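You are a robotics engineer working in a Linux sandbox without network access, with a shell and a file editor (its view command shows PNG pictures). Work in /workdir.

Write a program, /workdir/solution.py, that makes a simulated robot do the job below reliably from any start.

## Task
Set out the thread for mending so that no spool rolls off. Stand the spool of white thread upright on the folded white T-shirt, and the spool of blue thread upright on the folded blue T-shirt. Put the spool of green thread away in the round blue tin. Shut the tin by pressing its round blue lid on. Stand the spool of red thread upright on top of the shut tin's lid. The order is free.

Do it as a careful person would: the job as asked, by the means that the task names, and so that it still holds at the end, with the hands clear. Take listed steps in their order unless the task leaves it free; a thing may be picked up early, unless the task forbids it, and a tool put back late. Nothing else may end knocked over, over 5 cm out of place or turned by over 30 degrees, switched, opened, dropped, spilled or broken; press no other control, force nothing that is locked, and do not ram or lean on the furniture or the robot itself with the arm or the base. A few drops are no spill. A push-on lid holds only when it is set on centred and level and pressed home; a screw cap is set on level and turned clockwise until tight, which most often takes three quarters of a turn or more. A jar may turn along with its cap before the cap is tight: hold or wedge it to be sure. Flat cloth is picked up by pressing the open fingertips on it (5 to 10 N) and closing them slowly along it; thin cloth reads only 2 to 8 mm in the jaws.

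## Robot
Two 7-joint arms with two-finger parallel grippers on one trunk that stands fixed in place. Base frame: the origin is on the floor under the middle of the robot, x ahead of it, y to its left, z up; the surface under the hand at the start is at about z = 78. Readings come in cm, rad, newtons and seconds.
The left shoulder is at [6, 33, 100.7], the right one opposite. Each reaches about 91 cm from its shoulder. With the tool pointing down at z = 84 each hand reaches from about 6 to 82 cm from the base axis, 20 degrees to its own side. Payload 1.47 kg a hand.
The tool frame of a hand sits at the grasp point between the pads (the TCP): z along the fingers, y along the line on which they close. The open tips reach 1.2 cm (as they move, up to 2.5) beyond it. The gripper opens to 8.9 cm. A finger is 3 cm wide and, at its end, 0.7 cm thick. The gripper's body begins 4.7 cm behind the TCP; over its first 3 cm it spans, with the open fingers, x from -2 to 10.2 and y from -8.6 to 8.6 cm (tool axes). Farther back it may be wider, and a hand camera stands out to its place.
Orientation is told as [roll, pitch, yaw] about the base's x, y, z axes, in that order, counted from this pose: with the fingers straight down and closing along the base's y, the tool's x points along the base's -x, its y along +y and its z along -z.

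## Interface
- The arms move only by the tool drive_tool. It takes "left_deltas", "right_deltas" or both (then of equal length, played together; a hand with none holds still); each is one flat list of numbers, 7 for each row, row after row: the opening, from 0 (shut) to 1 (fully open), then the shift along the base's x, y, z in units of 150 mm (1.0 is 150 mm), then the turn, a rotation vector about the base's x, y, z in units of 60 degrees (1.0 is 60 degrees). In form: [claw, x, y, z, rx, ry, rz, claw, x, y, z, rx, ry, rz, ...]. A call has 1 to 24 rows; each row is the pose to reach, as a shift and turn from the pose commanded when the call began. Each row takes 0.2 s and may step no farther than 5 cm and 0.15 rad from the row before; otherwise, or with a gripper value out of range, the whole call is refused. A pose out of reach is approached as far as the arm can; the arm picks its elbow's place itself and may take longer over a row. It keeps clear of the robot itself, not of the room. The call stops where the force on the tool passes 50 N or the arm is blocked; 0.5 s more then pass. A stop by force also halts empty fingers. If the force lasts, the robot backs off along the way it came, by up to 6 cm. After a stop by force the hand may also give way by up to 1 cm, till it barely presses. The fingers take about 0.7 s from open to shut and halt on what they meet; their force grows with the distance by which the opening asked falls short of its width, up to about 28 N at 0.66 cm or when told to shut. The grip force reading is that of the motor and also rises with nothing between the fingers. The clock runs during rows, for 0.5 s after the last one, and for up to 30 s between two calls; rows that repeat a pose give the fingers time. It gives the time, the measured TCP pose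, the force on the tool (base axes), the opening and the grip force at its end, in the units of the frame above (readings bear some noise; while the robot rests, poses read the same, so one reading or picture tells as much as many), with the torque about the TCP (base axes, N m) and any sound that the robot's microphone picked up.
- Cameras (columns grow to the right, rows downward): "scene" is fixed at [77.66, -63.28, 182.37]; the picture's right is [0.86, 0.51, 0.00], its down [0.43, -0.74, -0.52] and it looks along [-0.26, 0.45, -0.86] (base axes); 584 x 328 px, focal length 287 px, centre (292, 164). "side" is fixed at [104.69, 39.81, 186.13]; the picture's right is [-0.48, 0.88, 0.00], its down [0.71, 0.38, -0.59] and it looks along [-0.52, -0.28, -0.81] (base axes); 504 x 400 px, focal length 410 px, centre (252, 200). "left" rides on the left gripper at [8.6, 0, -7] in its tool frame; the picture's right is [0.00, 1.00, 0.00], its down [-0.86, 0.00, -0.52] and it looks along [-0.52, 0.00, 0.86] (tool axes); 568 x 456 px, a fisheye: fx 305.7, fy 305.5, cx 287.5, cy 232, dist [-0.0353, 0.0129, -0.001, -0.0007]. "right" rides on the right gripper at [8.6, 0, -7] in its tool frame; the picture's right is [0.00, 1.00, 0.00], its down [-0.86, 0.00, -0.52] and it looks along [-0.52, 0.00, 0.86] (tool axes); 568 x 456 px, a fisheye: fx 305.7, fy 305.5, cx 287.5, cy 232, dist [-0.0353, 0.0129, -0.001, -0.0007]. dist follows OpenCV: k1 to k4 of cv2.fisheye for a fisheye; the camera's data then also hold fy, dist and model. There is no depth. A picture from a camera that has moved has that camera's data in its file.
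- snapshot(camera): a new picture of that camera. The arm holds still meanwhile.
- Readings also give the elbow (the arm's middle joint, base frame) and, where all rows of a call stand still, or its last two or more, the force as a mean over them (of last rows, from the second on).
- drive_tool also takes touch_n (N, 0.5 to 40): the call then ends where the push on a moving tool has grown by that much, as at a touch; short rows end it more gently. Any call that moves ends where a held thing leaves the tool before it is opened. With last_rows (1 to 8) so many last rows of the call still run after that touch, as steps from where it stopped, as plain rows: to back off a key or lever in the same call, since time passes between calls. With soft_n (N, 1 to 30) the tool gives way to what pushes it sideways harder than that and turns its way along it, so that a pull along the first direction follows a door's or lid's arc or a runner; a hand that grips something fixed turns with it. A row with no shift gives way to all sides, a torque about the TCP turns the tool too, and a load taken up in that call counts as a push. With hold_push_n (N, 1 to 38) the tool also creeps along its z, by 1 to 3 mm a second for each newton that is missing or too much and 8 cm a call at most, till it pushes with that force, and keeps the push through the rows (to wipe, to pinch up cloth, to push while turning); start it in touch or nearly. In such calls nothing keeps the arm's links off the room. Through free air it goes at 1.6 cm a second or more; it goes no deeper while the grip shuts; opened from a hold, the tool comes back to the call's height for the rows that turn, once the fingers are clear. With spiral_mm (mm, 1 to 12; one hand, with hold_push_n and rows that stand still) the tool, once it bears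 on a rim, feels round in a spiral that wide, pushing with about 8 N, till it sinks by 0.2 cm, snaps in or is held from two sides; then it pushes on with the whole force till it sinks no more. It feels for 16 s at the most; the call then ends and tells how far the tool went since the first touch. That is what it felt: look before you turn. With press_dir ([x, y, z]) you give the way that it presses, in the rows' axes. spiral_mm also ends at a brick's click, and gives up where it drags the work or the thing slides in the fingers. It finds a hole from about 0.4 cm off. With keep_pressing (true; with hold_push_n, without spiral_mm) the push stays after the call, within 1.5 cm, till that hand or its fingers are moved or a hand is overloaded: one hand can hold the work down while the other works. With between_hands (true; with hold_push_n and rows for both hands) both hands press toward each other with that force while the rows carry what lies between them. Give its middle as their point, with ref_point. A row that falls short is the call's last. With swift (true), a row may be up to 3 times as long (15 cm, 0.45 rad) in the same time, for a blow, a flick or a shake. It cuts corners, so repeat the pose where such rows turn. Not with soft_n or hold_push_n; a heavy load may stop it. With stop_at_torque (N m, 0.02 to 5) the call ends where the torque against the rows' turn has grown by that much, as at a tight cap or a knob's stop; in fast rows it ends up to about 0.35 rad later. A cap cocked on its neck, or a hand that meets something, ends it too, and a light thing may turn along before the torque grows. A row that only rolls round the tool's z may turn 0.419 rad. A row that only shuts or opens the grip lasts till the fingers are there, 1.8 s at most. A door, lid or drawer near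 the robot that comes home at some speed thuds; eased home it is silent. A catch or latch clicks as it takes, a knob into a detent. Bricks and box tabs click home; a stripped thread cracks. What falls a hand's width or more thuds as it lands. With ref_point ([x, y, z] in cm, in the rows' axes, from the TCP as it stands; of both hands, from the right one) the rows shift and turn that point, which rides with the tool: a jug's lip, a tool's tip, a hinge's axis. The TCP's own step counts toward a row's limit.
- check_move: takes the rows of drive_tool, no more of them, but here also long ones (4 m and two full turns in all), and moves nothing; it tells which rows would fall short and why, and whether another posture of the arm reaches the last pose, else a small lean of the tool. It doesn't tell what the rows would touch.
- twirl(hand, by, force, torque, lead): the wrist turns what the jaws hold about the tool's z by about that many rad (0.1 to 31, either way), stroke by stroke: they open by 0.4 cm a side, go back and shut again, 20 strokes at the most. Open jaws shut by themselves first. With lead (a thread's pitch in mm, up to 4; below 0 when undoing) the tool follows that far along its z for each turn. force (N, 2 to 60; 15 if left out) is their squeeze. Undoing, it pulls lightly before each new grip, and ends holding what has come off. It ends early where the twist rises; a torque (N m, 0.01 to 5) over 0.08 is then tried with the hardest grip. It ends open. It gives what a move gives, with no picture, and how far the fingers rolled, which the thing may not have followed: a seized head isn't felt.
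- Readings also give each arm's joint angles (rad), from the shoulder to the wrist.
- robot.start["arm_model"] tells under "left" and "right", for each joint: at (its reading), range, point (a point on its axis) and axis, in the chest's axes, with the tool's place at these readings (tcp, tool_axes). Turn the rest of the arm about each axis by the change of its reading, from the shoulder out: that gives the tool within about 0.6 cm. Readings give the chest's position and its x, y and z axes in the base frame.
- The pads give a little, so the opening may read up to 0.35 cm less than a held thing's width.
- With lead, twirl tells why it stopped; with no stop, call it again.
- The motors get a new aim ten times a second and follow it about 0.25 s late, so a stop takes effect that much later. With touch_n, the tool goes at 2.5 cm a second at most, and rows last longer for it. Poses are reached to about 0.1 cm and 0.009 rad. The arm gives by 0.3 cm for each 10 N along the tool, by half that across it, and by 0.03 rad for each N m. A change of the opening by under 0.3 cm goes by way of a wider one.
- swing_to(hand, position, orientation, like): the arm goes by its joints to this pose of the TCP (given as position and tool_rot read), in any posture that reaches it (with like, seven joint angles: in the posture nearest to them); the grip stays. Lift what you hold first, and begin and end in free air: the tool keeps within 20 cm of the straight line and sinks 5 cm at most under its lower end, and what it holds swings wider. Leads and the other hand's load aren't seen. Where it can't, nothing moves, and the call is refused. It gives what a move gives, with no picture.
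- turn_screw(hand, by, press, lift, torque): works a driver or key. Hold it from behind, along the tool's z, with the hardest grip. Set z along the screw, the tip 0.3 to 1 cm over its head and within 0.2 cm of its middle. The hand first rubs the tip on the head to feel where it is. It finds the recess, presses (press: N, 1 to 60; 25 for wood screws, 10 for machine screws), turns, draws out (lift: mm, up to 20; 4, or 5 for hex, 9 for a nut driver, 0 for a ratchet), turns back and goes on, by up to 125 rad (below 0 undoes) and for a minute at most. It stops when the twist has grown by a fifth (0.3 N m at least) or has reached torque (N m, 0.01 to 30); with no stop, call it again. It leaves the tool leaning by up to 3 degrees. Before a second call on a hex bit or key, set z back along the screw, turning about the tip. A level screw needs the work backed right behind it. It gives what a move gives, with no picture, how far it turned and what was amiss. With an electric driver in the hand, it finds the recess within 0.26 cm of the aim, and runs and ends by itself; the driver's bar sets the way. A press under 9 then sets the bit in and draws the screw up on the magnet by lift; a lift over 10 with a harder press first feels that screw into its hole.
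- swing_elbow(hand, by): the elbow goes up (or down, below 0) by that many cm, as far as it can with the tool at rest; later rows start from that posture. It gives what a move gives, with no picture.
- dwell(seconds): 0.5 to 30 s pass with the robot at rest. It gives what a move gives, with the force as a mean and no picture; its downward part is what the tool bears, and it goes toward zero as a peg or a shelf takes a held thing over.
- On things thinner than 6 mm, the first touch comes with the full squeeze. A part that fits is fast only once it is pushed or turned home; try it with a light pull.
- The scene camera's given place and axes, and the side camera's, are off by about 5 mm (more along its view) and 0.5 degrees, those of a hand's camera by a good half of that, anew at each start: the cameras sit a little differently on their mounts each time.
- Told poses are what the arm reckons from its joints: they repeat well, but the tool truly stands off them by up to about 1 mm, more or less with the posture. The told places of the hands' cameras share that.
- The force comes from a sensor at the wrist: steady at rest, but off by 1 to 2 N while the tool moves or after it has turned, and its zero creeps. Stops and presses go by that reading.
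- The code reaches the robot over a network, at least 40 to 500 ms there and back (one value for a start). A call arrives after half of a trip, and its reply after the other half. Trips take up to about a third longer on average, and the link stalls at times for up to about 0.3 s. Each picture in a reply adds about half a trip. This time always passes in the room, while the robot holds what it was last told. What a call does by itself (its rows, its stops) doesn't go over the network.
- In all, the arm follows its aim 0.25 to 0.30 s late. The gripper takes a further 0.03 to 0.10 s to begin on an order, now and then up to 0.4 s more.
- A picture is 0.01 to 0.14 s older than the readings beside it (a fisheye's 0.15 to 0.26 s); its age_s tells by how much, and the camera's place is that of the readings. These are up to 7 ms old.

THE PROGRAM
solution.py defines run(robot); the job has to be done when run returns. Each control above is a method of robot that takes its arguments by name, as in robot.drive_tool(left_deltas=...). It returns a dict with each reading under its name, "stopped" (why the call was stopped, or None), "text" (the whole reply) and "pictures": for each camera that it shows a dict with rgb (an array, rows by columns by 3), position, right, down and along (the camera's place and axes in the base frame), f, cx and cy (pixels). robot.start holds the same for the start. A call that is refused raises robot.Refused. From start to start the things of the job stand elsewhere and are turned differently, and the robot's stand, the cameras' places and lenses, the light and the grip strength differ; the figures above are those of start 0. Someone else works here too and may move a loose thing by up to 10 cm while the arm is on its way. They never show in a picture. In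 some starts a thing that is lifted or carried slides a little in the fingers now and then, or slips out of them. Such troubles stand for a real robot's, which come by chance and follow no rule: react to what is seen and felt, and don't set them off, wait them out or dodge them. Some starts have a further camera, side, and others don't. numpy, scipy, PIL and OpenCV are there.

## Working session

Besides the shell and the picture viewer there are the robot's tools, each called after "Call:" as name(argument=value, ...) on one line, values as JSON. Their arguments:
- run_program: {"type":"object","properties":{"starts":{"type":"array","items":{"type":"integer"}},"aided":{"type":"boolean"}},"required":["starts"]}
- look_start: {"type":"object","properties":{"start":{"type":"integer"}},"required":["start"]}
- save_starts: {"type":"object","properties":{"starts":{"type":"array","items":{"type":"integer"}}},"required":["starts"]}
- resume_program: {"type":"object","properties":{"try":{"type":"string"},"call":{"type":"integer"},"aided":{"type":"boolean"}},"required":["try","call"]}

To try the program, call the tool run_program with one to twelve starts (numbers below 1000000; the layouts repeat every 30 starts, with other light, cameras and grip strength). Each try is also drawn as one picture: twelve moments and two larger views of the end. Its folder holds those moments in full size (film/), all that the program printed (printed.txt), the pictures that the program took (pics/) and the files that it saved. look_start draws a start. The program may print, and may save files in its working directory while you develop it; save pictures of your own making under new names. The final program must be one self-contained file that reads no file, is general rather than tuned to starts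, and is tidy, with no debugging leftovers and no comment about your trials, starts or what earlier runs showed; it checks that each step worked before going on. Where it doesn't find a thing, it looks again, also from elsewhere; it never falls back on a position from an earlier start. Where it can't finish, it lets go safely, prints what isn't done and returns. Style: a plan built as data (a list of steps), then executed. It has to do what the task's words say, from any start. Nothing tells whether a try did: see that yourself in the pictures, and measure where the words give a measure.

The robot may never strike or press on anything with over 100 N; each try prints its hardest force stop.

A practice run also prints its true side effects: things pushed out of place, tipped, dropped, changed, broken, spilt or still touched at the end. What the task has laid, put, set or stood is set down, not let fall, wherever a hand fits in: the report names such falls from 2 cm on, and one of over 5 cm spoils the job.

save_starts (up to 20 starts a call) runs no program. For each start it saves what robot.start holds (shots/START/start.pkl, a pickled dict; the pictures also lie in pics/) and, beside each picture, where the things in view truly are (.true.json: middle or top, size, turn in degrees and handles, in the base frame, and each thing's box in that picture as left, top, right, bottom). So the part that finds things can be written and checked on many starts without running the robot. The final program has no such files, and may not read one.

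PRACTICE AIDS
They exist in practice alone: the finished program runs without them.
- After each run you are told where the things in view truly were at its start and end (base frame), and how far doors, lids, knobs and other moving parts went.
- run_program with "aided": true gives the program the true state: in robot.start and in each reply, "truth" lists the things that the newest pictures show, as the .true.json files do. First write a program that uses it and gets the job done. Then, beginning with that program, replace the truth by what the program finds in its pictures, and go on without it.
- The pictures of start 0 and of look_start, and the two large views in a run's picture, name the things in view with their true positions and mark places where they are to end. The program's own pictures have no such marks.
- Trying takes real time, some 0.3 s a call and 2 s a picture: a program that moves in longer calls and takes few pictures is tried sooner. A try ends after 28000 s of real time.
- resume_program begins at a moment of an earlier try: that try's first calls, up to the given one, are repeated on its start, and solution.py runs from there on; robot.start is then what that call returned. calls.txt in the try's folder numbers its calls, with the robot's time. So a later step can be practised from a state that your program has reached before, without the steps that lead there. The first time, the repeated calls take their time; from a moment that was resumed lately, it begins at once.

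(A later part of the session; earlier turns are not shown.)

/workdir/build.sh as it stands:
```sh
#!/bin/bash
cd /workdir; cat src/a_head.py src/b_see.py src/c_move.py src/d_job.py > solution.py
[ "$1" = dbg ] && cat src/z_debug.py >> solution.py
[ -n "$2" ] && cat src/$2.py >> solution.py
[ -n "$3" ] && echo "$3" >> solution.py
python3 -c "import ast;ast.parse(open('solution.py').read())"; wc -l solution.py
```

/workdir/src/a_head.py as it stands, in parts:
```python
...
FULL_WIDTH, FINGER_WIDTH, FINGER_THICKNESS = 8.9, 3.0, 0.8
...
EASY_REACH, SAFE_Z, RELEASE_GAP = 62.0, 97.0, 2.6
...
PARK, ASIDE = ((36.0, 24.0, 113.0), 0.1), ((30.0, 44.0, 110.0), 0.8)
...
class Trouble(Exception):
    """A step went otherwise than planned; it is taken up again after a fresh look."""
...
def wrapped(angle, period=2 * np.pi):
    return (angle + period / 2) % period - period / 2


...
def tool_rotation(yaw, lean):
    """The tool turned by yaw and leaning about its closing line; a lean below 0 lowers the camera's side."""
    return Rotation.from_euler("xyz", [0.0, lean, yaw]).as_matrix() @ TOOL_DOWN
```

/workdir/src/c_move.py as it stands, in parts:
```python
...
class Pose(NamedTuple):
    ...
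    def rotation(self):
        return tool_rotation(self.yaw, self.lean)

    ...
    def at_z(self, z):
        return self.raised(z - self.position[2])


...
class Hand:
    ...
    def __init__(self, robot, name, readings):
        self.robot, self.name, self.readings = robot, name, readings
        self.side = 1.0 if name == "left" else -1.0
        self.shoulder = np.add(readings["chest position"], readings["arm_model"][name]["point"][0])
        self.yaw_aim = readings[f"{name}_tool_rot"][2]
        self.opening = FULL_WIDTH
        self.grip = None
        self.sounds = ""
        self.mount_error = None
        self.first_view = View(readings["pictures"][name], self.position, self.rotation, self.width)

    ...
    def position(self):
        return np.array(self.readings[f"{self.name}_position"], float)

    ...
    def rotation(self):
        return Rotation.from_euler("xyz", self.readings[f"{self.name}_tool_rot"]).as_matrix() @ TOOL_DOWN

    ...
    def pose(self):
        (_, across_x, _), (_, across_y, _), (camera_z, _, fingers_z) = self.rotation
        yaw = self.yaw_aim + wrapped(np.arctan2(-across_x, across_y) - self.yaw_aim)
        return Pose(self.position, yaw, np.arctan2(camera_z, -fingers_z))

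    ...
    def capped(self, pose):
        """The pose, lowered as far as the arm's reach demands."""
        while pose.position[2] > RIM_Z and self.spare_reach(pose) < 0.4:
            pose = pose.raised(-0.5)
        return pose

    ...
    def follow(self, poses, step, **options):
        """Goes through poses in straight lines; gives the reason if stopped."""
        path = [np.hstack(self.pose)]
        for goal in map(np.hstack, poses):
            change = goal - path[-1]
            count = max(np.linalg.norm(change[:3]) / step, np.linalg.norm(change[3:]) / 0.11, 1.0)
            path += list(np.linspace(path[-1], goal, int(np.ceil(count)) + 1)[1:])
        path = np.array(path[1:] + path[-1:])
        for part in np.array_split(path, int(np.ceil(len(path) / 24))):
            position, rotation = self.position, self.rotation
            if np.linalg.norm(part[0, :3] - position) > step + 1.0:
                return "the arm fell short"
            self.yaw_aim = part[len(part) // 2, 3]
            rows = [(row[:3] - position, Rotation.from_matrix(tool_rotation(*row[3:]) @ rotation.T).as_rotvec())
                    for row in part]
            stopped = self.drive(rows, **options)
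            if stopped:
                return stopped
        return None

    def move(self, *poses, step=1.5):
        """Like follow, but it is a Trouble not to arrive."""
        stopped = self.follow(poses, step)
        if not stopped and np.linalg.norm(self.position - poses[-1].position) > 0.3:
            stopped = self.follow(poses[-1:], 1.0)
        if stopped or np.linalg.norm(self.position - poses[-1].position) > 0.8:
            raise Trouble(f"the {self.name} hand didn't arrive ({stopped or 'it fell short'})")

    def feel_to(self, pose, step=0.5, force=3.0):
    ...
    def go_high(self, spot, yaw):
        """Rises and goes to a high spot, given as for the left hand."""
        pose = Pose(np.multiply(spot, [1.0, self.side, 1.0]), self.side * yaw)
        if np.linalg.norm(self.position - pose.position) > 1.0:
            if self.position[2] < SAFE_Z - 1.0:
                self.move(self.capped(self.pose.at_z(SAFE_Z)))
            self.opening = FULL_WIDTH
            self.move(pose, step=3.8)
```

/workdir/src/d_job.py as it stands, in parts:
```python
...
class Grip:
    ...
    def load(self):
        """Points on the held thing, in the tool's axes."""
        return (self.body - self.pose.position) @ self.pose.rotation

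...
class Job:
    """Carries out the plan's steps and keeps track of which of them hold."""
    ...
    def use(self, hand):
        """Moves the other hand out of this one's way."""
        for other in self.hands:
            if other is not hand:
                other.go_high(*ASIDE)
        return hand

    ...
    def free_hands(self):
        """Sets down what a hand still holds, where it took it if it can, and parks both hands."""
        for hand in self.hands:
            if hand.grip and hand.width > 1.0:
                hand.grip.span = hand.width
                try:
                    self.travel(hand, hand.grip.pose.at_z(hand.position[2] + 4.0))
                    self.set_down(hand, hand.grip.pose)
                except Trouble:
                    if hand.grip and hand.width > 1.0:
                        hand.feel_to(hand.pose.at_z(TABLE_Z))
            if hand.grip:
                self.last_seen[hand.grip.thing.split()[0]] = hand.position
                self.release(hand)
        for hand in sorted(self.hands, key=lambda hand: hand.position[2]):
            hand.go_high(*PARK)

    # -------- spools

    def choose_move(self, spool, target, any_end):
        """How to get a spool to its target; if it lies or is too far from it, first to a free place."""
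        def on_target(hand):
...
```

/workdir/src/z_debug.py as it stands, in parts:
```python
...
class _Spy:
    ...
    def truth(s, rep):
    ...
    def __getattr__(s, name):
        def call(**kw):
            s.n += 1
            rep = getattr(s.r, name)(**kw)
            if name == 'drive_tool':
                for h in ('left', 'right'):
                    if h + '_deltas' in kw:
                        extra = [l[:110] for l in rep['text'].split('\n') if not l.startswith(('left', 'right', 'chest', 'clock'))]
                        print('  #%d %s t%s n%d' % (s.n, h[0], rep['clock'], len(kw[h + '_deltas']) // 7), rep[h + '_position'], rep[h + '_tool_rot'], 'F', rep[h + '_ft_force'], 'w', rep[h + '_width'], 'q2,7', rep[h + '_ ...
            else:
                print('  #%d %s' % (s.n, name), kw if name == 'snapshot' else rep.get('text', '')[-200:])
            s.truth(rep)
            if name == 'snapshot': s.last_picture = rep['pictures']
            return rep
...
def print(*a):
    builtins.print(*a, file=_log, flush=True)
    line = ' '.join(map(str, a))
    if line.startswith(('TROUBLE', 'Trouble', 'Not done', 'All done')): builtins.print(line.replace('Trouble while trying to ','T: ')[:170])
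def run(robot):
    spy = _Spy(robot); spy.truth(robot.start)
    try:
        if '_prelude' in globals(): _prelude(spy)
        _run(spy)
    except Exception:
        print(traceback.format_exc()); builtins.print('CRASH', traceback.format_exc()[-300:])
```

```bash
cd /workdir && grep '^  #.* l t' runs/014_start17/log.txt | sed -n '1,48p' | sed -e 's/F \[[^]]*\]//' | cut -c1-120; head -c 600 runs/014_start17/calls.txt; ls runs/014_start17 | grep -v view_; python3 -c "
import pickle;s=pickle.load(open('shots/17/start.pkl','rb'));m=s['arm_model']['left'];print(m);print(s['left_joint angles'],s['left_elbow'])"
```

```text
  #1 l t1.3 n3 [35.94, 24.03, 112.95] [0.0, -0.004, 0.094]  w 8.87 q2,7 -0.785 -2.225 
  #6 l t12.8 n9 [34.95, 20.35, 90.79] [-0.003, 0.005, 0.232]  w 6.0 q2,7 -0.731 -1.988 
  #8 l t15.8 n9 [35.19, 20.16, 86.96] [0.007, -0.005, 0.239]  w 6.0 q2,7 -0.648 -1.962 
  #11 l t19.6 n11 [35.17, 20.33, 82.38] [-0.004, 0.0, 0.239]  w 6.0 q2,7 -0.52 -1.979 
  #12 l t21.2 n2 [35.17, 20.32, 82.38] [-0.004, 0.0, 0.237]  w 2.75 q2,7 -0.522 -1.981 
  #13 l t23.4 n6 [35.19, 20.31, 87.39] [0.002, 0.002, 0.237]  w 2.75 q2,7 -0.665 -1.972 
  #14 l t27.3 n16 [46.99, 40.05, 87.34] [-0.004, -0.005, 0.819]  w 2.75 q2,7 -0.527 -1.998 
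  #15 l t30.7 n17 [47.02, 40.04, 84.39] [0.0, 0.004, 0.819]  w 2.75 q2,7 -0.518 -1.984 ['stopped in row 14 (left hand): 
  #16 l t32.2 n2 [47.03, 40.05, 84.41] [0.0, 0.004, 0.819]  w 5.2 q2,7 -0.518 -1.984 
  #17 l t34.1 n5 [46.97, 39.99, 87.41] [-0.002, 0.004, 0.819]  w 5.2 q2,7 -0.527 -2.004 
  #18 l t35.8 n5 [47.1, 40.05, 92.88] [0.003, -0.002, 0.819]  w 5.2 q2,7 -0.553 -2.023 
  #20 l t38.1 n4 [47.03, 40.08, 96.96] [0.003, -0.002, 0.819]  w 5.2 q2,7 -0.571 -2.035 
  #21 l t40.5 n8 [35.98, 23.95, 113.03] [-0.002, -0.002, 0.094]  w 8.87 q2,7 -0.737 -2.283 
  #25 l t49.1 n8 [30.04, 44.04, 110.01] [0.0, 0.005, 0.804]  w 8.87 q2,7 -1.082 -1.997 
  #42 l t81.7 n8 [35.98, 23.96, 113.0] [0.0, 0.005, 0.098]  w 8.87 q2,7 -0.733 -2.279 
  #46 l t90.8 n13 [37.02, -6.03, 89.43] [0.0, -0.004, -0.246]  w 6.0 q2,7 0.25 -2.649 
  #48 l t93.7 n9 [37.22, -6.08, 85.51] [0.0, -0.004, -0.253]  w 6.0 q2,7 0.326 -2.709 
  #51 l t97.6 n11 [37.11, -6.23, 81.06] [0.002, -0.002, -0.244]  w 6.0 q2,7 0.428 -2.768 
  #52 l t99.1 n2 [37.13, -6.2, 81.05] [-0.002, 0.003, -0.244]  w 2.69 q2,7 0.426 -2.775 
  #53 l t100.8 n4 [37.12, -6.19, 84.06] [0.002, 0.007, -0.243]  w 2.69 q2,7 0.361 -2.723 
  #54 l t105.8 n21 [50.7, 12.16, 92.49] [0.0, -0.007, 0.213]  w 2.69 q2,7 0.222 -2.656 
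  #56 l t110.7 n17 [51.0, 12.51, 84.96] [-0.002, 0.005, 0.22]  w 2.69 q2,7 0.386 -2.793 
  #57 l t114.8 n20 [51.02, 12.41, 81.45] [-0.002, 0.005, 0.22]  w 2.69 q2,7 0.454 -2.84 ['stopped in row 17 (left hand):
  #58 l t116.1 n2 [51.02, 12.41, 81.45] [-0.002, 0.005, 0.22]  w 5.17 q2,7 0.454 -2.84 
  #59 l t117.8 n5 [50.96, 12.46, 84.42] [0.005, 0.007, 0.22]  w 5.17 q2,7 0.389 -2.78 
  #60 l t119.5 n5 [50.93, 12.48, 89.9] [-0.002, 0.005, 0.22]  w 5.17 q2,7 0.274 -2.702 
  #62 l t121.8 n6 [50.99, 12.47, 97.1] [-0.002, 0.005, 0.22]  w 5.17 q2,7 0.15 -2.602 
  #63 l t124.2 n8 [36.01, 24.04, 112.97] [0.002, -0.004, 0.105]  w 8.87 q2,7 -0.716 -2.297 
  #68 l t136.4 n16 [50.56, 12.12, 93.07] [0.005, 0.0, 0.206]  w 5.17 q2,7 0.237 -2.674 
  #69 l t137.8 n3 [50.53, 12.12, 92.48] [-0.003, -0.002, 0.215]  w 5.17 q2,7 0.237 -2.674 
  #71 l t141.3 n10 [50.78, -9.54, 94.14] [0.0, -0.002, 0.223]  w 5.17 q2,7 0.688 -2.445 
  #72 l t144.6 n13 [50.83, -9.64, 88.51] [-0.002, 0.007, 0.222]  w 5.17 q2,7 0.731 -2.47 
  #74 l t147.5 n8 [50.96, -9.55, 85.34] [0.002, 0.0, 0.223]  w 5.17 q2,7 0.775 -2.491 
  #77 l t150.5 n7 [51.09, -9.52, 82.38] [0.002, 0.0, 0.223]  w 5.17 q2,7 0.812 -2.501 
  #78 l t152.0 n2 [51.1, -9.55, 82.42] [0.0, 0.0, 0.223]  w 2.04 q2,7 0.81 -2.503 
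  #79 l t154.7 n9 [51.06, -9.55, 90.97] [0.002, 0.0, 0.223]  w 2.04 q2,7 0.709 -2.452 
  #80 l t157.6 n11 [51.03, 4.67, 92.5] [-0.002, 0.0, 0.22]  w 2.04 q2,7 0.401 -2.62 
  #81 l t159.1 n2 [51.04, 4.65, 92.5] [-0.002, 0.0, 0.22]  w 5.44 q2,7 0.401 -2.62 
  #82 l t160.4 n3 [51.07, 4.69, 95.47] [-0.002, -0.002, 0.22]  w 5.44 q2,7 0.377 -2.604 
  #83 l t162.3 n4 [51.07, 4.69, 95.46] [-0.002, 0.0, 0.22]  w 0.0 q2,7 0.377 -2.604 
  #84 l t163.9 n2 [51.07, 4.69, 95.46] [-0.002, 0.0, 0.22]  w 4.85 q2,7 0.377 -2.604 
  #85 l t165.6 n5 [51.08, 4.65, 98.5] [-0.002, 0.0, 0.22]  w 4.85 q2,7 0.344 -2.578 
  #86 l t168.1 n9 [36.01, 23.97, 112.98] [0.002, -0.004, 0.096]  w 8.84 q2,7 -0.77 -2.236 
  #90 l t176.1 n8 [29.95, 44.0, 109.97] [0.0, 0.002, 0.803]  w 8.84 q2,7 -1.112 -1.965 
  #106 l t211.8 n8 [35.95, 24.0, 113.04] [0.002, -0.002, 0.096]  w 8.84 q2,7 -0.773 -2.232 
  #110 l t221.1 n16 [50.76, 12.16, 93.13] [0.0, 0.007, 0.212]  w 5.24 q2,7 -0.323 -2.243 
  #111 l t222.4 n3 [50.64, 12.06, 92.46] [0.002, -0.001, 0.211]  w 5.24 q2,7 -0.326 -2.227 
  #113 l t226.0 n10 [50.95, -8.25, 94.17] [-0.007, -0.007, 0.229]  w 5.24 q2,7 -1.105 -1.621 
1 1.3 s drive_tool
2 2.8 s drive_tool
3 3.1 s snapshot
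4 3.7 s snapshot
5 10.1 s drive_tool
6 12.8 s drive_tool
7 13.0 s snapshot
8 15.8 s drive_tool
9 15.9 s snapshot
10 16.5 s snapshot
11 19.6 s drive_tool
12 21.2 s drive_tool
13 23.4 s drive_tool
14 27.3 s drive_tool
15 30.7 s drive_tool
16 32.2 s drive_tool
17 34.1 s drive_tool
18 35.8 s drive_tool
19 36.0 s snapshot
20 38.1 s drive_tool
21 40.5 s drive_tool
22 42.8 s drive_tool
23 43.0 s snapshot
24 43.2 s snapshot
25 49.1 s drive_tool
26 51.8 s drive_tool
27 52.0 s snapshot
28 54.8 s drive_tool
29 54.9 s snapshot
30 55.5 s snapshot
31 58calls.txt
film
film.png
log.txt
pics
printed.txt
solution.py
{'at': [1.46084, -0.77545, -0.77318, 2.06298, -0.51592, 1.67395, -2.34764], 'range': [[-3.05433, 3.05433], [-2.02458, 2.05949], [-3.05433, 3.05433], [-0.05236, 3.15905], [-3.05433, 3.05433], [-1.65806, 3.10669], [-3.05433, 3.05433]], 'point': [[6.0, 33.0, 0.0], [6.0, 33.0, 0.0], [3.75, 53.39, 20.92], [7.69, 51.12, 23.55], [33.8, 30.02, 33.83], [33.8, 30.02, 33.83], [39.16, 24.61, 24.14]], 'axis': [[0.0, 0.0, -1.0], [0.994, 0.1098, 0.0], [0.0769, -0.6959, -0.7141], [0.6566, 0.5743, -0.489], [-0.6976, 0.7089, -0.1042], [0.7126, 0.7016, 0.0019], [-0.0021, -0.0005, 1.0]], 'slides': [False, False, False, False, False, False, False], 'tcp': [39.19, 24.62, 9.16], 'tool_axes': [[-1.0, -0.0008, -0.0021], [-0.0008, 1.0, 0.0005], [0.0021, 0.0005, -1.0]]}
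[1.461, -0.775, -0.773, 2.063, -0.517, 1.674, -2.347] [7.71, 51.11, 124.31]
```

```bash
cd /workdir && cat > solution.py <<'E'
import numpy as np
from scipy.spatial.transform import Rotation
def run(robot):
    R=dict(robot.start)
    def show(t=''):
        print(t,R['left_position'],R['left_tool_rot'][2],'q',np.round(R['left_joint angles'],2).tolist(),'el',R['left_elbow'])
    def go(p,yaw,n,h='left'):
        d=np.array(p)-R[h+'_position']; dy=yaw-R[h+'_tool_rot'][2]
        rows=[x for k in range(1,n+1) for x in (1.0,*(d*k/n/15),0,0,dy*k/n/(np.pi/3))]
        R.update(getattr(robot,'drive_tool')(**{h+'_deltas':[float(x) for x in rows]}))
        if h=='left': show()
    show('start'); print(list(R))
    go([30,-44,110],-0.8,8,'right')
    for k in (1,2,3,4):
        go(np.array([36,24,113])+k/4*np.array([14.7,-11.9,-20]),0.1+0.11*k/4,4)
    go([50.9,2,94],0.21,5); go([50.9,-9.6,94],0.21,5)
    print(robot.check_move(left_deltas=[1.0,0,-0.2,0,0,0,0])['text'][:600])
    r=robot.swing_to(hand='left',position=[36,24,113],orientation=[0,0,0.1],like=[1.461,-0.775,-0.773,2.063,-0.517,1.674,-2.347]); R.update(r); show('swung'); print(r['text'][:200], r['clock'])
    for k in (1,2,3,4):
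        go(np.array([36,24,113])+k/4*np.array([14.7,-11.9,-20]),0.1+0.11*k/4,4)
    go([50.9,2,94],0.21,5); go([50.9,-9.6,94],0.21,5)
E
```

```text
(no output)
```

Call:
resume_program(try="runs/014_start17", call=106, aided=true)

```text
start 17: the program ran to its end; ended at 237 s after 15 calls; force stops 0; side effects: none; picture: runs/015_start17/film.png
truly, at the start (base frame, cm): thread spool middle [35.1, 20.3, 80.1], turned -112.0 degrees; folded t-shirt middle [46.5, 41.0, 79.0], turned 0.0 degrees; thread spool middle [35.3, -15.5, 80.1], turned 52.0 degrees; folded t-shirt middle [46.0, -38.0, 79.0], turned 0.0 degrees; thread spool middle [37.1, -6.1, 80.1], turned -24.0 degrees; sewing tin middle [51.0, 12.5, 82.2], turned -90.0 degrees; thread spool middle [36.8, 11.8, 80.1], turned 50.0 degrees; lid middle [51.0, -9.5, 79.7], turned -90.0 degrees
truly, at the end (base frame, cm): thread spool middle [47.0, 40.0, 82.2], turned -78.0 degrees; folded t-shirt middle [46.5, 41.0, 79.0], turned 0.0 degrees; thread spool middle [46.0, -38.0, 82.2], turned 15.0 degrees; folded t-shirt middle [46.0, -38.0, 79.0], turned 0.0 degrees; thread spool middle [51.0, 12.4, 80.5], turned 3.0 degrees; sewing tin middle [51.0, 12.5, 82.2], turned -90.0 degrees; thread spool middle [36.8, 11.8, 80.1], turned 50.0 degrees; lid middle [51.0, -9.5, 79.7], turned -9.0 degrees; iron's heat dial middle [77.7, 3.5, 85.3], turned to 0.0 degrees (shut 0.0, open 270.0); steam iron middle [80.0, 4.5, 85.1], turned 26.0 degrees; iron's steam burst button middle [81.8, 6.5, 91.7], slid to -0.0 (shut 0.0, open 0.3); iron's spray button middle [82.6, 4.7, 91.7], slid to -0.0 (shut 0.0, open 0.3); iron's steam slider middle [85.7, 7.3, 91.2], slid to 0.0 (shut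 0.0, open 0.8); iron's filler flap middle [88.5, 8.6, 88.0], turned to -0.0 degrees (shut 0.0, open 100.0); teal print dress middle [87.5, 18.6, 78.2], its own corners [[65.2, 54.4, 78.0], [64.5, -23.6, 78.0], [114.1, -23.4, 78.0], [94.5, 52.5, 78.0]], 100% lying open
truly, parts that move: iron's heat dial turns from 0 (shut) to 270 (open) degrees: 0 at the start, 0 to 0 on the way, 0 at the end; iron's steam burst button slides from 0 (shut) to 3 (open) mm: -0 at the start, -0 to -0 on the way, -0 at the end; iron's spray button slides from 0 (shut) to 3 (open) mm: -0 at the start, -0 to -0 on the way, -0 at the end; iron's steam slider slides from 0 (shut) to 8 (open) mm: 0 at the start, 0 to 0 on the way, 0 at the end; iron's filler flap turns from 0 (shut) to 100 (open) degrees: -0 at the start, -0 to -0 on the way, -0 at the end
start [35.96, 23.99, 113.05] 0.096 q [1.4, -0.77, -0.65, 2.03, -0.44, 1.75, -2.23] el [6.09, 50.7, 124.6]
['stopped', 'text', 'clock', 'left_position', 'left_tool_rot', 'left_ft_force', 'left_ft_torque', 'left_width', 'left_gripper_force', 'left_joint angles', 'left_elbow', 'right_position', 'right_tool_rot', 'right_ft_force', 'right_ft_torque', 'right_width', 'right_gripper_force', 'right_joint angles', 'right_elbow', "left joints allow a turn about the tool's z of", 'chest position', 'chest axes', 'truth', 'pictures', 'arm_model']
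 [39.65, 21.04, 107.97] 0.131 q [1.45, -0.66, -0.78, 2.09, -0.44, 1.56, -2.22] el [7.8, 48.3, 126.21]
 [43.34, 18.06, 102.95] 0.148 q [1.56, -0.51, -0.96, 2.1, -0.42, 1.37, -2.24] el [10.19, 44.7, 127.71]
 [47.1, 15.13, 98.01] 0.185 q [1.76, -0.26, -1.25, 2.08, -0.27, 1.17, -2.33] el [12.01, 38.01, 129.41]
 [50.7, 12.04, 93.03] 0.209 q [2.43, -0.33, -1.9, 2.0, -0.35, 1.07, -2.24] el [17.59, 36.4, 127.89]
 [50.8, 1.99, 93.95] 0.209 q [2.83, -0.51, -2.04, 1.75, -0.49, 1.19, -2.0] el [23.1, 33.51, 125.09]
 [51.02, -8.14, 94.02] 0.218 q [3.06, -1.13, -1.6, 1.36, -1.13, 1.64, -1.63] el [32.91, 29.9, 113.09]
left hand would fall short: row 1 (row 1: joint 1 at its end (1 is at the shoulder); short by 3.0 cm and 0.0 rad; another posture of the arm reaches the last pose)
swung [35.97, 24.0, 113.01] 0.102 q [1.37, -0.76, -0.64, 2.03, -0.43, 1.75, -2.24] el [5.7, 50.49, 124.8]
clock: 226.7
left_position: [35.97, 24.0, 113.01]
left_tool_rot: [-0.002, 0.004, 0.102]
left_ft_force: [0.0, -0.3, 0.1]
left_ft_torque: [0.02, 0.01, -0.01]
left_width: 8.84
left_gripper_force: 0.2
lef 226.7
 [39.73, 21.04, 107.93] 0.127 q [1.43, -0.65, -0.77, 2.09, -0.44, 1.55, -2.24] el [7.5, 48.12, 126.28]
 [43.33, 18.05, 103.03] 0.153 q [1.53, -0.49, -0.95, 2.1, -0.4, 1.36, -2.25] el [9.8, 44.3, 128.01]
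 [47.07, 15.09, 98.03] 0.183 q [1.71, -0.24, -1.21, 2.08, -0.24, 1.16, -2.35] el [11.62, 37.42, 129.63]
 [50.68, 12.04, 93.02] 0.21 q [2.42, -0.34, -1.88, 2.0, -0.36, 1.07, -2.23] el [17.7, 36.61, 127.81]
 [50.9, 2.05, 93.97] 0.208 q [2.82, -0.52, -2.02, 1.75, -0.5, 1.2, -1.99] el [23.21, 33.71, 125.01]
 [50.87, -8.2, 93.97] 0.209 q [3.06, -1.09, -1.64, 1.38, -1.08, 1.6, -1.65] el [32.5, 29.98, 113.98]
```

```bash
cd /workdir && cat > solution.py <<'E'
import numpy as np
def run(robot):
    R=dict(robot.start)
    def show(h,t=''):
        print(t,np.round(R[h+'_position']).astype(int).tolist(),round(R[h+'_tool_rot'][2],1),'q',np.round(R[h+'_joint angles'],1).tolist(),'el',np.round(R[h+'_elbow']).astype(int).tolist())
    def go(p,yaw,h='left'):
        d=np.array(p)-R[h+'_position']; dy=yaw-R[h+'_tool_rot'][2]; n=int(max(np.linalg.norm(d)/2.6,abs(dy)/0.11))+1
        rows=[x for k in list(range(1,n+1))+[n] for x in (1.0,*(d*k/n/15),0,0,dy*k/n/(np.pi/3))]
        R.update(getattr(robot,'drive_tool')(**{h+'_deltas':[float(x) for x in rows]}))
        show(h,'SHORT' if np.linalg.norm(np.array(p)-R[h+'_position'])>0.5 else '')
    go([30,-44,110],-0.8,'right')
    q=np.array(R['left_joint angles']); q[0]-=np.pi; q[1]*=-1; q[2]+=np.pi
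    t=R['clock']
    r=robot.swing_to(hand='left',position=[36,24,113],orientation=[0,0,0.1],like=q.tolist()); R.update(r); show('left','swung %.1f'%(r['clock']-t))
    for p in ([35,20,90],[47,40,90],[36,24,113],[30,44,110],[36,24,113],[50.7,12,93],[51,-9.6,93],[36,24,113],[44,20,90],[57,0,92],[36,24,113],[37,-6,90],[51,12,93],[36,24,113]):
        go(p,0.1 if p[2]==113 else np.arctan2(p[1]-33,p[0]-6)+0.7)
E
```

```text
(no output)
```

Call:
resume_program(try="runs/014_start17", call=106, aided=true)

```text
start 17: the program ran to its end; ended at 264 s after 16 calls; force stops 0; side effects: none; picture: runs/016_start17/film.png
truly, at the start (base frame, cm): thread spool middle [35.1, 20.3, 80.1], turned -112.0 degrees; folded t-shirt middle [46.5, 41.0, 79.0], turned 0.0 degrees; thread spool middle [35.3, -15.5, 80.1], turned 52.0 degrees; folded t-shirt middle [46.0, -38.0, 79.0], turned 0.0 degrees; thread spool middle [37.1, -6.1, 80.1], turned -24.0 degrees; sewing tin middle [51.0, 12.5, 82.2], turned -90.0 degrees; thread spool middle [36.8, 11.8, 80.1], turned 50.0 degrees; lid middle [51.0, -9.5, 79.7], turned -90.0 degrees
truly, at the end (base frame, cm): thread spool middle [47.0, 40.0, 82.2], turned -78.0 degrees; folded t-shirt middle [46.5, 41.0, 79.0], turned 0.0 degrees; thread spool middle [46.0, -38.0, 82.2], turned 15.0 degrees; folded t-shirt middle [46.0, -38.0, 79.0], turned 0.0 degrees; thread spool middle [51.0, 12.4, 80.5], turned 3.0 degrees; sewing tin middle [51.0, 12.5, 82.2], turned -90.0 degrees; thread spool middle [36.8, 11.8, 80.1], turned 50.0 degrees; lid middle [51.0, -9.5, 79.7], turned -9.0 degrees
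truly, parts that move: iron's heat dial turns from 0 (shut) to 270 (open) degrees: 0 at the start, 0 to 0 on the way, 0 at the end; iron's steam burst button slides from 0 (shut) to 3 (open) mm: -0 at the start, -0 to -0 on the way, -0 at the end; iron's spray button slides from 0 (shut) to 3 (open) mm: -0 at the start, -0 to -0 on the way, -0 at the end; iron's steam slider slides from 0 (shut) to 8 (open) mm: 0 at the start, 0 to 0 on the way, 0 at the end; iron's filler flap turns from 0 (shut) to 100 (open) degrees: -0 at the start, -0 to -0 on the way, -0 at the end
 [30, -44, 110] -0.8 q [0.4, -0.9, -0.5, 2.2, -0.4, 1.7, -2.3] el [-11, -43, 123]
swung 4.5 [36, 24, 113] 0.1 q [-1.7, 0.8, 2.5, 2.0, -0.5, 1.8, -2.2] el [8, 52, 124]
 [35, 20, 90] 0.3 q [-1.7, 0.8, 2.2, 2.6, -0.7, 1.1, -1.9] el [8, 52, 124]
 [47, 40, 90] 0.9 q [-1.8, 0.7, 1.8, 2.3, -0.7, 1.1, -1.9] el [7, 51, 125]
 [36, 24, 113] 0.1 q [-1.7, 0.8, 2.5, 2.0, -0.4, 1.8, -2.2] el [6, 51, 124]
 [30, 44, 110] 1.1 q [-2.3, 1.1, 2.5, 2.2, -0.6, 1.9, -1.7] el [-8, 53, 118]
 [36, 24, 113] 0.1 q [-1.7, 0.8, 2.5, 2.0, -0.5, 1.8, -2.2] el [6, 51, 124]
 [51, 12, 93] 0.3 q [-0.7, 0.3, 1.2, 2.0, -0.3, 1.1, -2.2] el [17, 36, 128]
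 [51, -10, 93] -0.1 q [0.1, 0.8, 1.0, 1.4, -0.6, 1.3, -2.1] el [28, 26, 120]
 [36, 24, 113] 0.1 q [-1.7, 0.8, 2.5, 2.0, -0.5, 1.8, -2.2] el [8, 52, 124]
 [44, 20, 90] 0.4 q [-1.4, 0.5, 1.9, 2.4, -0.6, 1.0, -2.0] el [13, 46, 127]
 [57, 0, 92] 0.1 q [-0.2, 0.8, 1.1, 1.5, -0.7, 1.3, -2.0] el [29, 32, 120]
 [36, 24, 113] 0.1 q [-1.6, 0.9, 2.4, 2.0, -0.5, 1.8, -2.1] el [9, 53, 123]
 [37, -6, 90] -0.2 q [-1.2, -0.4, 2.0, 2.0, 0.4, 1.0, -2.7] el [6, 19, 127]
 [51, 12, 93] 0.3 q [-1.5, -0.4, 1.8, 2.0, 0.4, 1.1, -2.8] el [11, 20, 127]
 [36, 24, 113] 0.1 q [-0.2, -0.6, 0.3, 2.1, 0.2, 1.6, -3.0] el [-5, 29, 128]
```

```bash
cd /workdir && python3 - <<'E'
import glob,re,numpy as np
import matplotlib
E
python3 - <<'E'
import glob,re,numpy as np,cv2
im=np.full((500,1300,3),255,np.uint8)
for f in glob.glob('/workdir/runs/01[0-4]*/log.txt'):
    for l in open(f):
        m=re.match(r'  #\d+ ([lr]) t\S+ n\d+ \[(\S+), (\S+), (\S+)\].*q2,7 (\S+)',l)
        if m and float(m[4])<100:
            s=1 if m[1]=='l' else -1; x,y,q=float(m[2]),float(m[3])*s,float(m[5])
            cv2.circle(im,(int(650*(s<0)+(70-y)*6),int((80-x)*8)),4,(0,150,0) if q>0 else (0,0,255),1 if q>0 else -1)
for o in (0,650):
    for y in range(-30,70,10): cv2.putText(im,str(y),(o+(70-y)*6-8,490),0,0.4,(0,0,0))
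for x in range(30,80,10): cv2.putText(im,str(x),(0,(80-x)*8),0,0.4,(0,0,0))
cv2.imwrite('/workdir/v/a.png',im)
E
```

```text
Traceback (most recent call last):
  File "<stdin>", line 2, in <module>
ModuleNotFoundError: No module named 'matplotlib'
```

View /workdir/v/a.png

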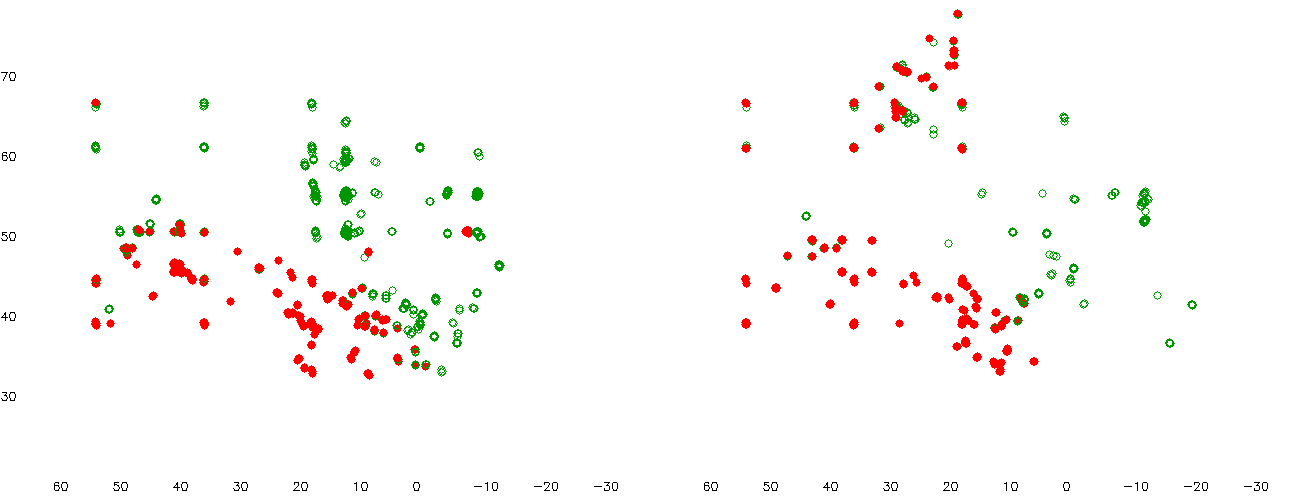

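```bash
cd /workdir && python3 - <<'E'
p='src/c_move.py'; s=open(p).read()
s=s.replace('''            position, rotation = self.position, self.rotation
            if np.linalg.norm(part[0, :3] - position) > step + 1.0:
                return "the arm fell short"
            self.yaw_aim = part[len(part) // 2, 3]
            rows = [(row[:3] - position, Rotation.from_matrix(tool_rotation(*row[3:]) @ rotation.T).as_rotvec())
                    for row in part]
            stopped''','''            position, rotation = self.position, self.rotation
            rows = [(row[:3] - position, Rotation.from_matrix(tool_rotation(*row[3:]) @ rotation.T).as_rotvec())
                    for row in part]
            if np.any(np.linalg.norm(rows[0], axis=1) > [step + 1.0, 0.145]):
                return "it fell short"
            self.yaw_aim = part[len(part) // 2, 3]
            stopped''')
s=s.replace('''        if stopped or np.linalg.norm(self.position - poses[-1].position) > 0.8:
            raise''','''        if stopped or np.linalg.norm(self.position - poses[-1].position) > 0.8:
            self.cramped = True
            raise''')
s=s.replace('''        self.grip = None
        self.sounds''','''        self.grip = None
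        self.cramped = False
        self.sounds''')
s=s.replace('''            if self.position[2] < SAFE_Z - 1.0:
                self.move(self.capped(self.pose.at_z(SAFE_Z)))
            self.opening = FULL_WIDTH
            self.move(pose, step=3.8)
''','''            if self.position[2] < SAFE_Z - 1.0 and self.follow([self.capped(self.pose.at_z(SAFE_Z))], 1.5):
                raise Trouble(f"the {self.name} hand can't rise")
            self.opening = FULL_WIDTH
            self.move(pose, step=3.8)

    def change_posture(self):
        """Takes the shoulder's other posture for the same pose, in which its first joint ends elsewhere."""
        self.cramped = False
        first, second, third, *others = self.readings[f"{self.name}_joint angles"]
        like = np.clip([wrapped(first + np.pi), -second, wrapped(third + np.pi), *others], -3.0, 3.0)
        self.readings.update(self.robot.swing_to(
            hand=self.name, position=self.position.tolist(), orientation=self.readings[f"{self.name}_tool_rot"],
            like=like.tolist()))
''')
open(p,'w').write(s)
p='src/d_job.py'; s=open(p).read()
s=s.replace('''        for hand in sorted(self.hands, key=lambda hand: hand.position[2]):
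            hand.go_high(*PARK)
''','''        for hand in sorted(self.hands, key=lambda hand: hand.position[2]):
            hand.go_high(*PARK)
            if hand.cramped:
                self.use(hand).change_posture()
        for hand in self.hands:
            hand.go_high(*PARK)
''')
open(p,'w').write(s)
p='src/z_debug.py'; s=open(p).read()
s=s.replace("""'q2,7', rep[h + '_joint angles'][1], rep[h + '_joint angles'][6]""","""'q', np.round(rep[h + '_joint angles'], 1)[[0, 1, 2, 6]].tolist()""")
s=s.replace("""    spy = _Spy(robot); spy.truth(robot.start)
""","""    spy = _Spy(robot); spy.truth(robot.start)
    if 'left' not in (robot.start.get('pictures') or {}) or 'right' not in robot.start['pictures']:
        spy.start = dict(robot.start, pictures={h: robot.snapshot(camera=h)['pictures'][h] for h in ('left', 'right')})
""")
open(p,'w').write(s)
E
./build.sh dbg
```

```text
1505 solution.py
```

Call:
resume_program(try="runs/014_start17", call=106, aided=true)

```text
start 17: the program ran to its end; ended at 436 s after 117 calls; force stops 0; side effects: none; picture: runs/017_start17/film.png
truly, at the start (base frame, cm): thread spool middle [35.1, 20.3, 80.1], turned -112.0 degrees; folded t-shirt middle [46.5, 41.0, 79.0], turned 0.0 degrees; thread spool middle [35.3, -15.5, 80.1], turned 52.0 degrees; folded t-shirt middle [46.0, -38.0, 79.0], turned 0.0 degrees; thread spool middle [37.1, -6.1, 80.1], turned -24.0 degrees; sewing tin middle [51.0, 12.5, 82.2], turned -90.0 degrees; thread spool middle [36.8, 11.8, 80.1], turned 50.0 degrees; lid middle [51.0, -9.5, 79.7], turned -90.0 degrees
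truly, at the end (base frame, cm): thread spool middle [47.0, 39.9, 82.2], turned -78.0 degrees; folded t-shirt middle [46.5, 41.0, 79.0], turned 0.0 degrees; thread spool middle [45.9, -38.0, 82.2], turned 15.0 degrees; folded t-shirt middle [46.0, -38.0, 79.0], turned 0.0 degrees; thread spool middle [50.9, 12.4, 80.5], turned -28.0 degrees; sewing tin middle [51.1, 12.5, 82.2], turned -90.0 degrees; thread spool middle [54.9, 12.5, 89.1], turned 62.0 degrees; lid middle [51.1, 12.5, 86.8], turned -9.0 degrees
truly, parts that move: iron's heat dial turns from 0 (shut) to 270 (open) degrees: 0 at the start, 0 to 0 on the way, 0 at the end; iron's steam burst button slides from 0 (shut) to 3 (open) mm: -0 at the start, -0 to -0 on the way, -0 at the end; iron's spray button slides from 0 (shut) to 3 (open) mm: -0 at the start, -0 to -0 on the way, -0 at the end; iron's steam slider slides from 0 (shut) to 8 (open) mm: 0 at the start, 0 to 0 on the way, 0 at the end; iron's filler flap turns from 0 (shut) to 100 (open) degrees: -0 at the start, -0 to -0 on the way, -0 at the end
All done.
```

```bash
cd /workdir && cat > src/y_off.py <<'E'

# ---- development only: flipped posture, and a tin that is thought elsewhere
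import os
_rng = np.random.default_rng(int.from_bytes(os.urandom(4), 'little'))
_init = Job.__init__
def _flipped(self, robot):
    _init(self, robot)
    for h in self.hands: h.cramped = _FLIP
Job.__init__ = _flipped
_FLIP, _OFF = True, [0.6, 3.0, 6.0, 10.0]
_tl = Job.take_lid
def _off(self, choose):
    r = _tl(self, choose)
    if _OFF:
        d = _rng.choice(_OFF); _OFF.clear(); a = _rng.uniform(1.5, 4.7)
        self.scene.tin = self.scene.tin + d * np.array([np.cos(a), np.sin(a), 0])
        print('Trouble FAKE OFFSET', d, round(a, 1))
    return r
Job.take_lid = _off
E
./build.sh dbg y_off
```

```text
1524 solution.py
```

Call:
run_program(starts=[2,17,7,19], aided=true)

```text
start 2: the program ran to its end; ended at 351 s after 156 calls; force stops 0; side effects: sewing tin was pushed out of place; folded tshirt was pushed out of place; picture: runs/018_start2/film.png
truly, at the start (base frame, cm): thread spool middle [43.1, 15.5, 80.1], turned -99.0 degrees; folded t-shirt middle [51.5, 41.0, 79.0], turned 0.0 degrees; thread spool middle [39.1, -12.5, 80.1], turned 146.0 degrees; folded t-shirt middle [51.1, -43.9, 79.0], turned -2.0 degrees; thread spool middle [42.2, 2.4, 80.1], turned -9.0 degrees; sewing tin middle [56.0, 12.5, 82.2], turned -90.0 degrees; thread spool middle [42.8, -22.3, 80.1], turned 21.0 degrees; lid middle [56.0, -9.5, 79.7], turned -90.0 degrees
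truly, at the end (base frame, cm): thread spool middle [50.4, 45.2, 82.2], turned 158.0 degrees; folded t-shirt middle [50.8, 46.3, 79.0], turned 5.0 degrees; thread spool middle [50.1, -43.2, 82.2], turned 101.0 degrees; folded t-shirt middle [51.1, -43.9, 79.0], turned -2.0 degrees; thread spool middle [57.6, 19.5, 80.5], turned 14.0 degrees; sewing tin middle [57.6, 19.6, 82.2], turned -85.0 degrees; thread spool middle [60.8, 21.5, 89.1], turned -3.0 degrees; lid middle [57.6, 19.6, 86.8], turned -90.0 degrees
truly, parts that move: iron's heat dial turns from 0 (shut) to 270 (open) degrees: 0 at the start, 0 to 0 on the way, 0 at the end; iron's steam burst button slides from 0 (shut) to 3 (open) mm: -0 at the start, -0 to -0 on the way, -0 at the end; iron's spray button slides from 0 (shut) to 3 (open) mm: -0 at the start, -0 to -0 on the way, -0 at the end; iron's filler flap turns from 0 (shut) to 100 (open) degrees: -0 at the start, -0 to -0 on the way, -0 at the end; iron's steam slider slides from 0 (shut) to 8 (open) mm: 0 at the start, 0 to 0 on the way, 0 at the end
Trouble FAKE OFFSET 10.0 1.8
T: press the lid on the tin: the lid doesn't settle on the rim
All done.

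start 17: the program ran to its end; ended at 329 s after 157 calls; force stops 0; side effects: none; picture: runs/018_start17/film.png
truly, at the start (base frame, cm): thread spool middle [35.1, 20.3, 80.1], turned -112.0 degrees; folded t-shirt middle [46.5, 41.0, 79.0], turned 0.0 degrees; thread spool middle [35.3, -15.5, 80.1], turned 52.0 degrees; folded t-shirt middle [46.0, -38.0, 79.0], turned 0.0 degrees; thread spool middle [37.1, -6.1, 80.1], turned -24.0 degrees; sewing tin middle [51.0, 12.5, 82.2], turned -90.0 degrees; thread spool middle [36.8, 11.8, 80.1], turned 50.0 degrees; lid middle [51.0, -9.5, 79.7], turned -90.0 degrees
truly, at the end (base frame, cm): thread spool middle [46.9, 39.9, 82.2], turned -79.0 degrees; folded t-shirt middle [46.5, 41.0, 79.0], turned 0.0 degrees; thread spool middle [46.0, -38.0, 82.2], turned 15.0 degrees; folded t-shirt middle [46.0, -38.0, 79.0], turned 0.0 degrees; thread spool middle [51.1, 12.3, 80.5], turned -32.0 degrees; sewing tin middle [51.0, 12.4, 82.2], turned -90.0 degrees; thread spool middle [54.8, 12.5, 89.1], turned 62.0 degrees; lid middle [51.0, 12.4, 86.8], turned -90.0 degrees
truly, parts that move: iron's heat dial turns from 0 (shut) to 270 (open) degrees: 0 at the start, 0 to 0 on the way, 0 at the end; iron's steam burst button slides from 0 (shut) to 3 (open) mm: -0 at the start, -0 to -0 on the way, -0 at the end; iron's spray button slides from 0 (shut) to 3 (open) mm: -0 at the start, -0 to -0 on the way, -0 at the end; iron's filler flap turns from 0 (shut) to 100 (open) degrees: -0 at the start, -0 to -0 on the way, -0 at the end; iron's steam slider slides from 0 (shut) to 8 (open) mm: 0 at the start, 0 to 0 on the way, 0 at the end
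Trouble FAKE OFFSET 6.0 2.9
T: press the lid on the tin: the lid doesn't settle on the rim
All done.

start 7: the program ran to its end; ended at 304 s after 145 calls; force stops 0; side effects: none; picture: runs/018_start7/film.png
truly, at the start (base frame, cm): thread spool middle [38.4, 17.4, 80.1], turned 102.0 degrees; folded t-shirt middle [51.5, 41.0, 79.0], turned 0.0 degrees; thread spool middle [41.2, -17.8, 80.1], turned -82.0 degrees; folded t-shirt middle [51.0, -38.0, 79.0], turned 0.0 degrees; thread spool middle [38.4, 6.1, 80.1], turned 76.0 degrees; sewing tin middle [56.0, 12.5, 82.2], turned -90.0 degrees; thread spool middle [41.4, -6.6, 80.1], turned 20.0 degrees; lid middle [56.0, -9.5, 79.7], turned -90.0 degrees
truly, at the end (base frame, cm): thread spool middle [52.0, 40.1, 82.2], turned 137.0 degrees; folded t-shirt middle [51.5, 41.0, 79.0], turned 0.0 degrees; thread spool middle [50.1, -38.1, 82.2], turned -44.0 degrees; folded t-shirt middle [51.0, -38.0, 79.0], turned 0.0 degrees; thread spool middle [56.0, 12.5, 80.5], turned 94.0 degrees; sewing tin middle [56.1, 12.5, 82.2], turned -90.0 degrees; thread spool middle [59.8, 12.4, 89.1], turned 47.0 degrees; lid middle [56.1, 12.5, 86.8], turned -90.0 degrees
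truly, parts that move: iron's heat dial turns from 0 (shut) to 270 (open) degrees: 0 at the start, 0 to 0 on the way, 0 at the end; iron's steam burst button slides from 0 (shut) to 3 (open) mm: -0 at the start, -0 to -0 on the way, -0 at the end; iron's spray button slides from 0 (shut) to 3 (open) mm: -0 at the start, -0 to -0 on the way, -0 at the end; iron's steam slider slides from 0 (shut) to 8 (open) mm: 0 at the start, 0 to 0 on the way, 0 at the end; iron's filler flap turns from 0 (shut) to 100 (open) degrees: -0 at the start, -0 to -0 on the way, -0 at the end
Trouble FAKE OFFSET 6.0 4.1
T: press the lid on the tin: the lid doesn't settle on the rim
All done.

start 19: the program ran to its end; ended at 317 s after 151 calls; force stops 0; side effects: none; picture: runs/018_start19/film.png
truly, at the start (base frame, cm): thread spool middle [38.8, 17.0, 80.1], turned -58.0 degrees; folded t-shirt middle [51.5, 46.0, 79.0], turned 0.0 degrees; thread spool middle [40.1, -10.8, 80.1], turned -101.0 degrees; folded t-shirt middle [51.0, -33.0, 79.0], turned 0.0 degrees; thread spool middle [39.3, 9.2, 80.1], turned 83.0 degrees; sewing tin middle [56.0, 17.5, 82.2], turned -90.0 degrees; thread spool middle [38.4, 1.4, 80.1], turned -88.0 degrees; lid middle [56.0, -4.5, 79.7], turned -90.0 degrees
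truly, at the end (base frame, cm): thread spool middle [52.2, 45.2, 82.2], turned -18.0 degrees; folded t-shirt middle [51.5, 46.0, 79.0], turned 0.0 degrees; thread spool middle [50.1, -32.9, 82.2], turned -135.0 degrees; folded t-shirt middle [51.0, -33.0, 79.0], turned 0.0 degrees; thread spool middle [56.1, 17.5, 80.5], turned 101.0 degrees; sewing tin middle [56.2, 17.4, 82.2], turned -90.0 degrees; thread spool middle [59.9, 17.4, 89.1], turned -60.0 degrees; lid middle [56.2, 17.4, 86.8], turned -91.0 degrees
truly, parts that move: iron's heat dial turns from 0 (shut) to 270 (open) degrees: 0 at the start, 0 to 0 on the way, 0 at the end; iron's steam burst button slides from 0 (shut) to 3 (open) mm: -0 at the start, -0 to -0 on the way, -0 at the end; iron's spray button slides from 0 (shut) to 3 (open) mm: -0 at the start, -0 to -0 on the way, -0 at the end; iron's filler flap turns from 0 (shut) to 100 (open) degrees: -0 at the start, -0 to -0 on the way, -0 at the end
Trouble FAKE OFFSET 10.0 2.7
T: press the lid on the tin: the lid doesn't settle on the rim
All done.
```

```bash
cd /workdir && grep -A9 "FAKE" runs/018_start2/log.txt | cut -c1-170; echo; grep -n -B7 -m2 "tin\[" runs/011_start3/log.txt | tail -9 | cut -c1-170
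```

```text
Trouble FAKE OFFSET 10.0 1.8
  #87 l t193.7 n3 [55.77, -9.62, 84.06] [0.002, 0.0, 0.26] F [-0.2, 0.2, -1.5] w 2.12 q [-2.1, -0.8, 2.6, -2.4] 
    TRUE lid[56.0, -9.5, 81.3]/0
  #88 l t197.9 n13 [54.92, 3.21, 92.48] [-0.002, -0.002, 0.257] F [0.1, 0.2, -1.2] w 2.12 q [-2.0, -0.5, 2.5, -2.5] 
    TRUE spool[50.4, 45.2, 82.2]/0 t-shirt[50.8, 46.3, 79.0]/0 spool[57.4, 19.5, 80.5]/0 tin[57.4, 19.6, 82.2]/0 lid[55.1, 3.3, 89.7]/0
  #89 l t202.2 n13 [53.36, 22.02, 92.82] [-0.002, -0.002, 0.257] F [0.0, 0.1, -1.5] w 2.12 q [-2.1, -0.1, 2.3, -2.8] 
    TRUE lid[53.6, 22.1, 90.1]/0
  #90 l t205.1 n17 [53.51, 22.07, 90.91] [-0.003, 0.0, 0.258] F [0.0, 0.1, 0.4] w 2.12 q [-2.1, -0.2, 2.3, -2.8] ['stopped in row 11 (left hand): the force on the tool ch
    TRUE lid[53.7, 22.2, 88.2]/0
Trouble while trying to press the lid on the tin: the lid doesn't settle on the rim

--
6-note_shirts 0.3s [array([51., 50.]), array([ 50., -38.])]
7-note_tin 0.5s [55.64 12.24 86.5 ]
8-note_lid 1.5s [55.81 -9.77 79.65]0.91
9-note_spools 0.5s green[40.67 -0.44 80.15]0.99 blue[42.13 -7.68 80.15]0.97 red[41.94 20.43 80.15]1.08 white[46.5  26.75 80.15]1.00 unnamed 
10-choose_move 0.3s ('left', array([46.5 , 26.75, 80.95]), np.float64(1.57), 0.0, 6.0, np.True_, array([51., 50., 80.]), True)
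11-  #5 r t9.8 n8 [29.96, -44.04, 110.03] [0.002, 0.0, -0.801] F [-0.1, 0.1, -0.1] w 8.88 q2,7 -0.853 -2.328 
12-  #6 l t13.3 n13 [46.55, 26.84, 90.16] [0.004, -0.005, 1.414] F [1.4, -1.6, 0.1] w 6.0 q2,7 -0.225 -1.379 
13:    TRUE tin[56.9, 17.8, 82.2]/0
```

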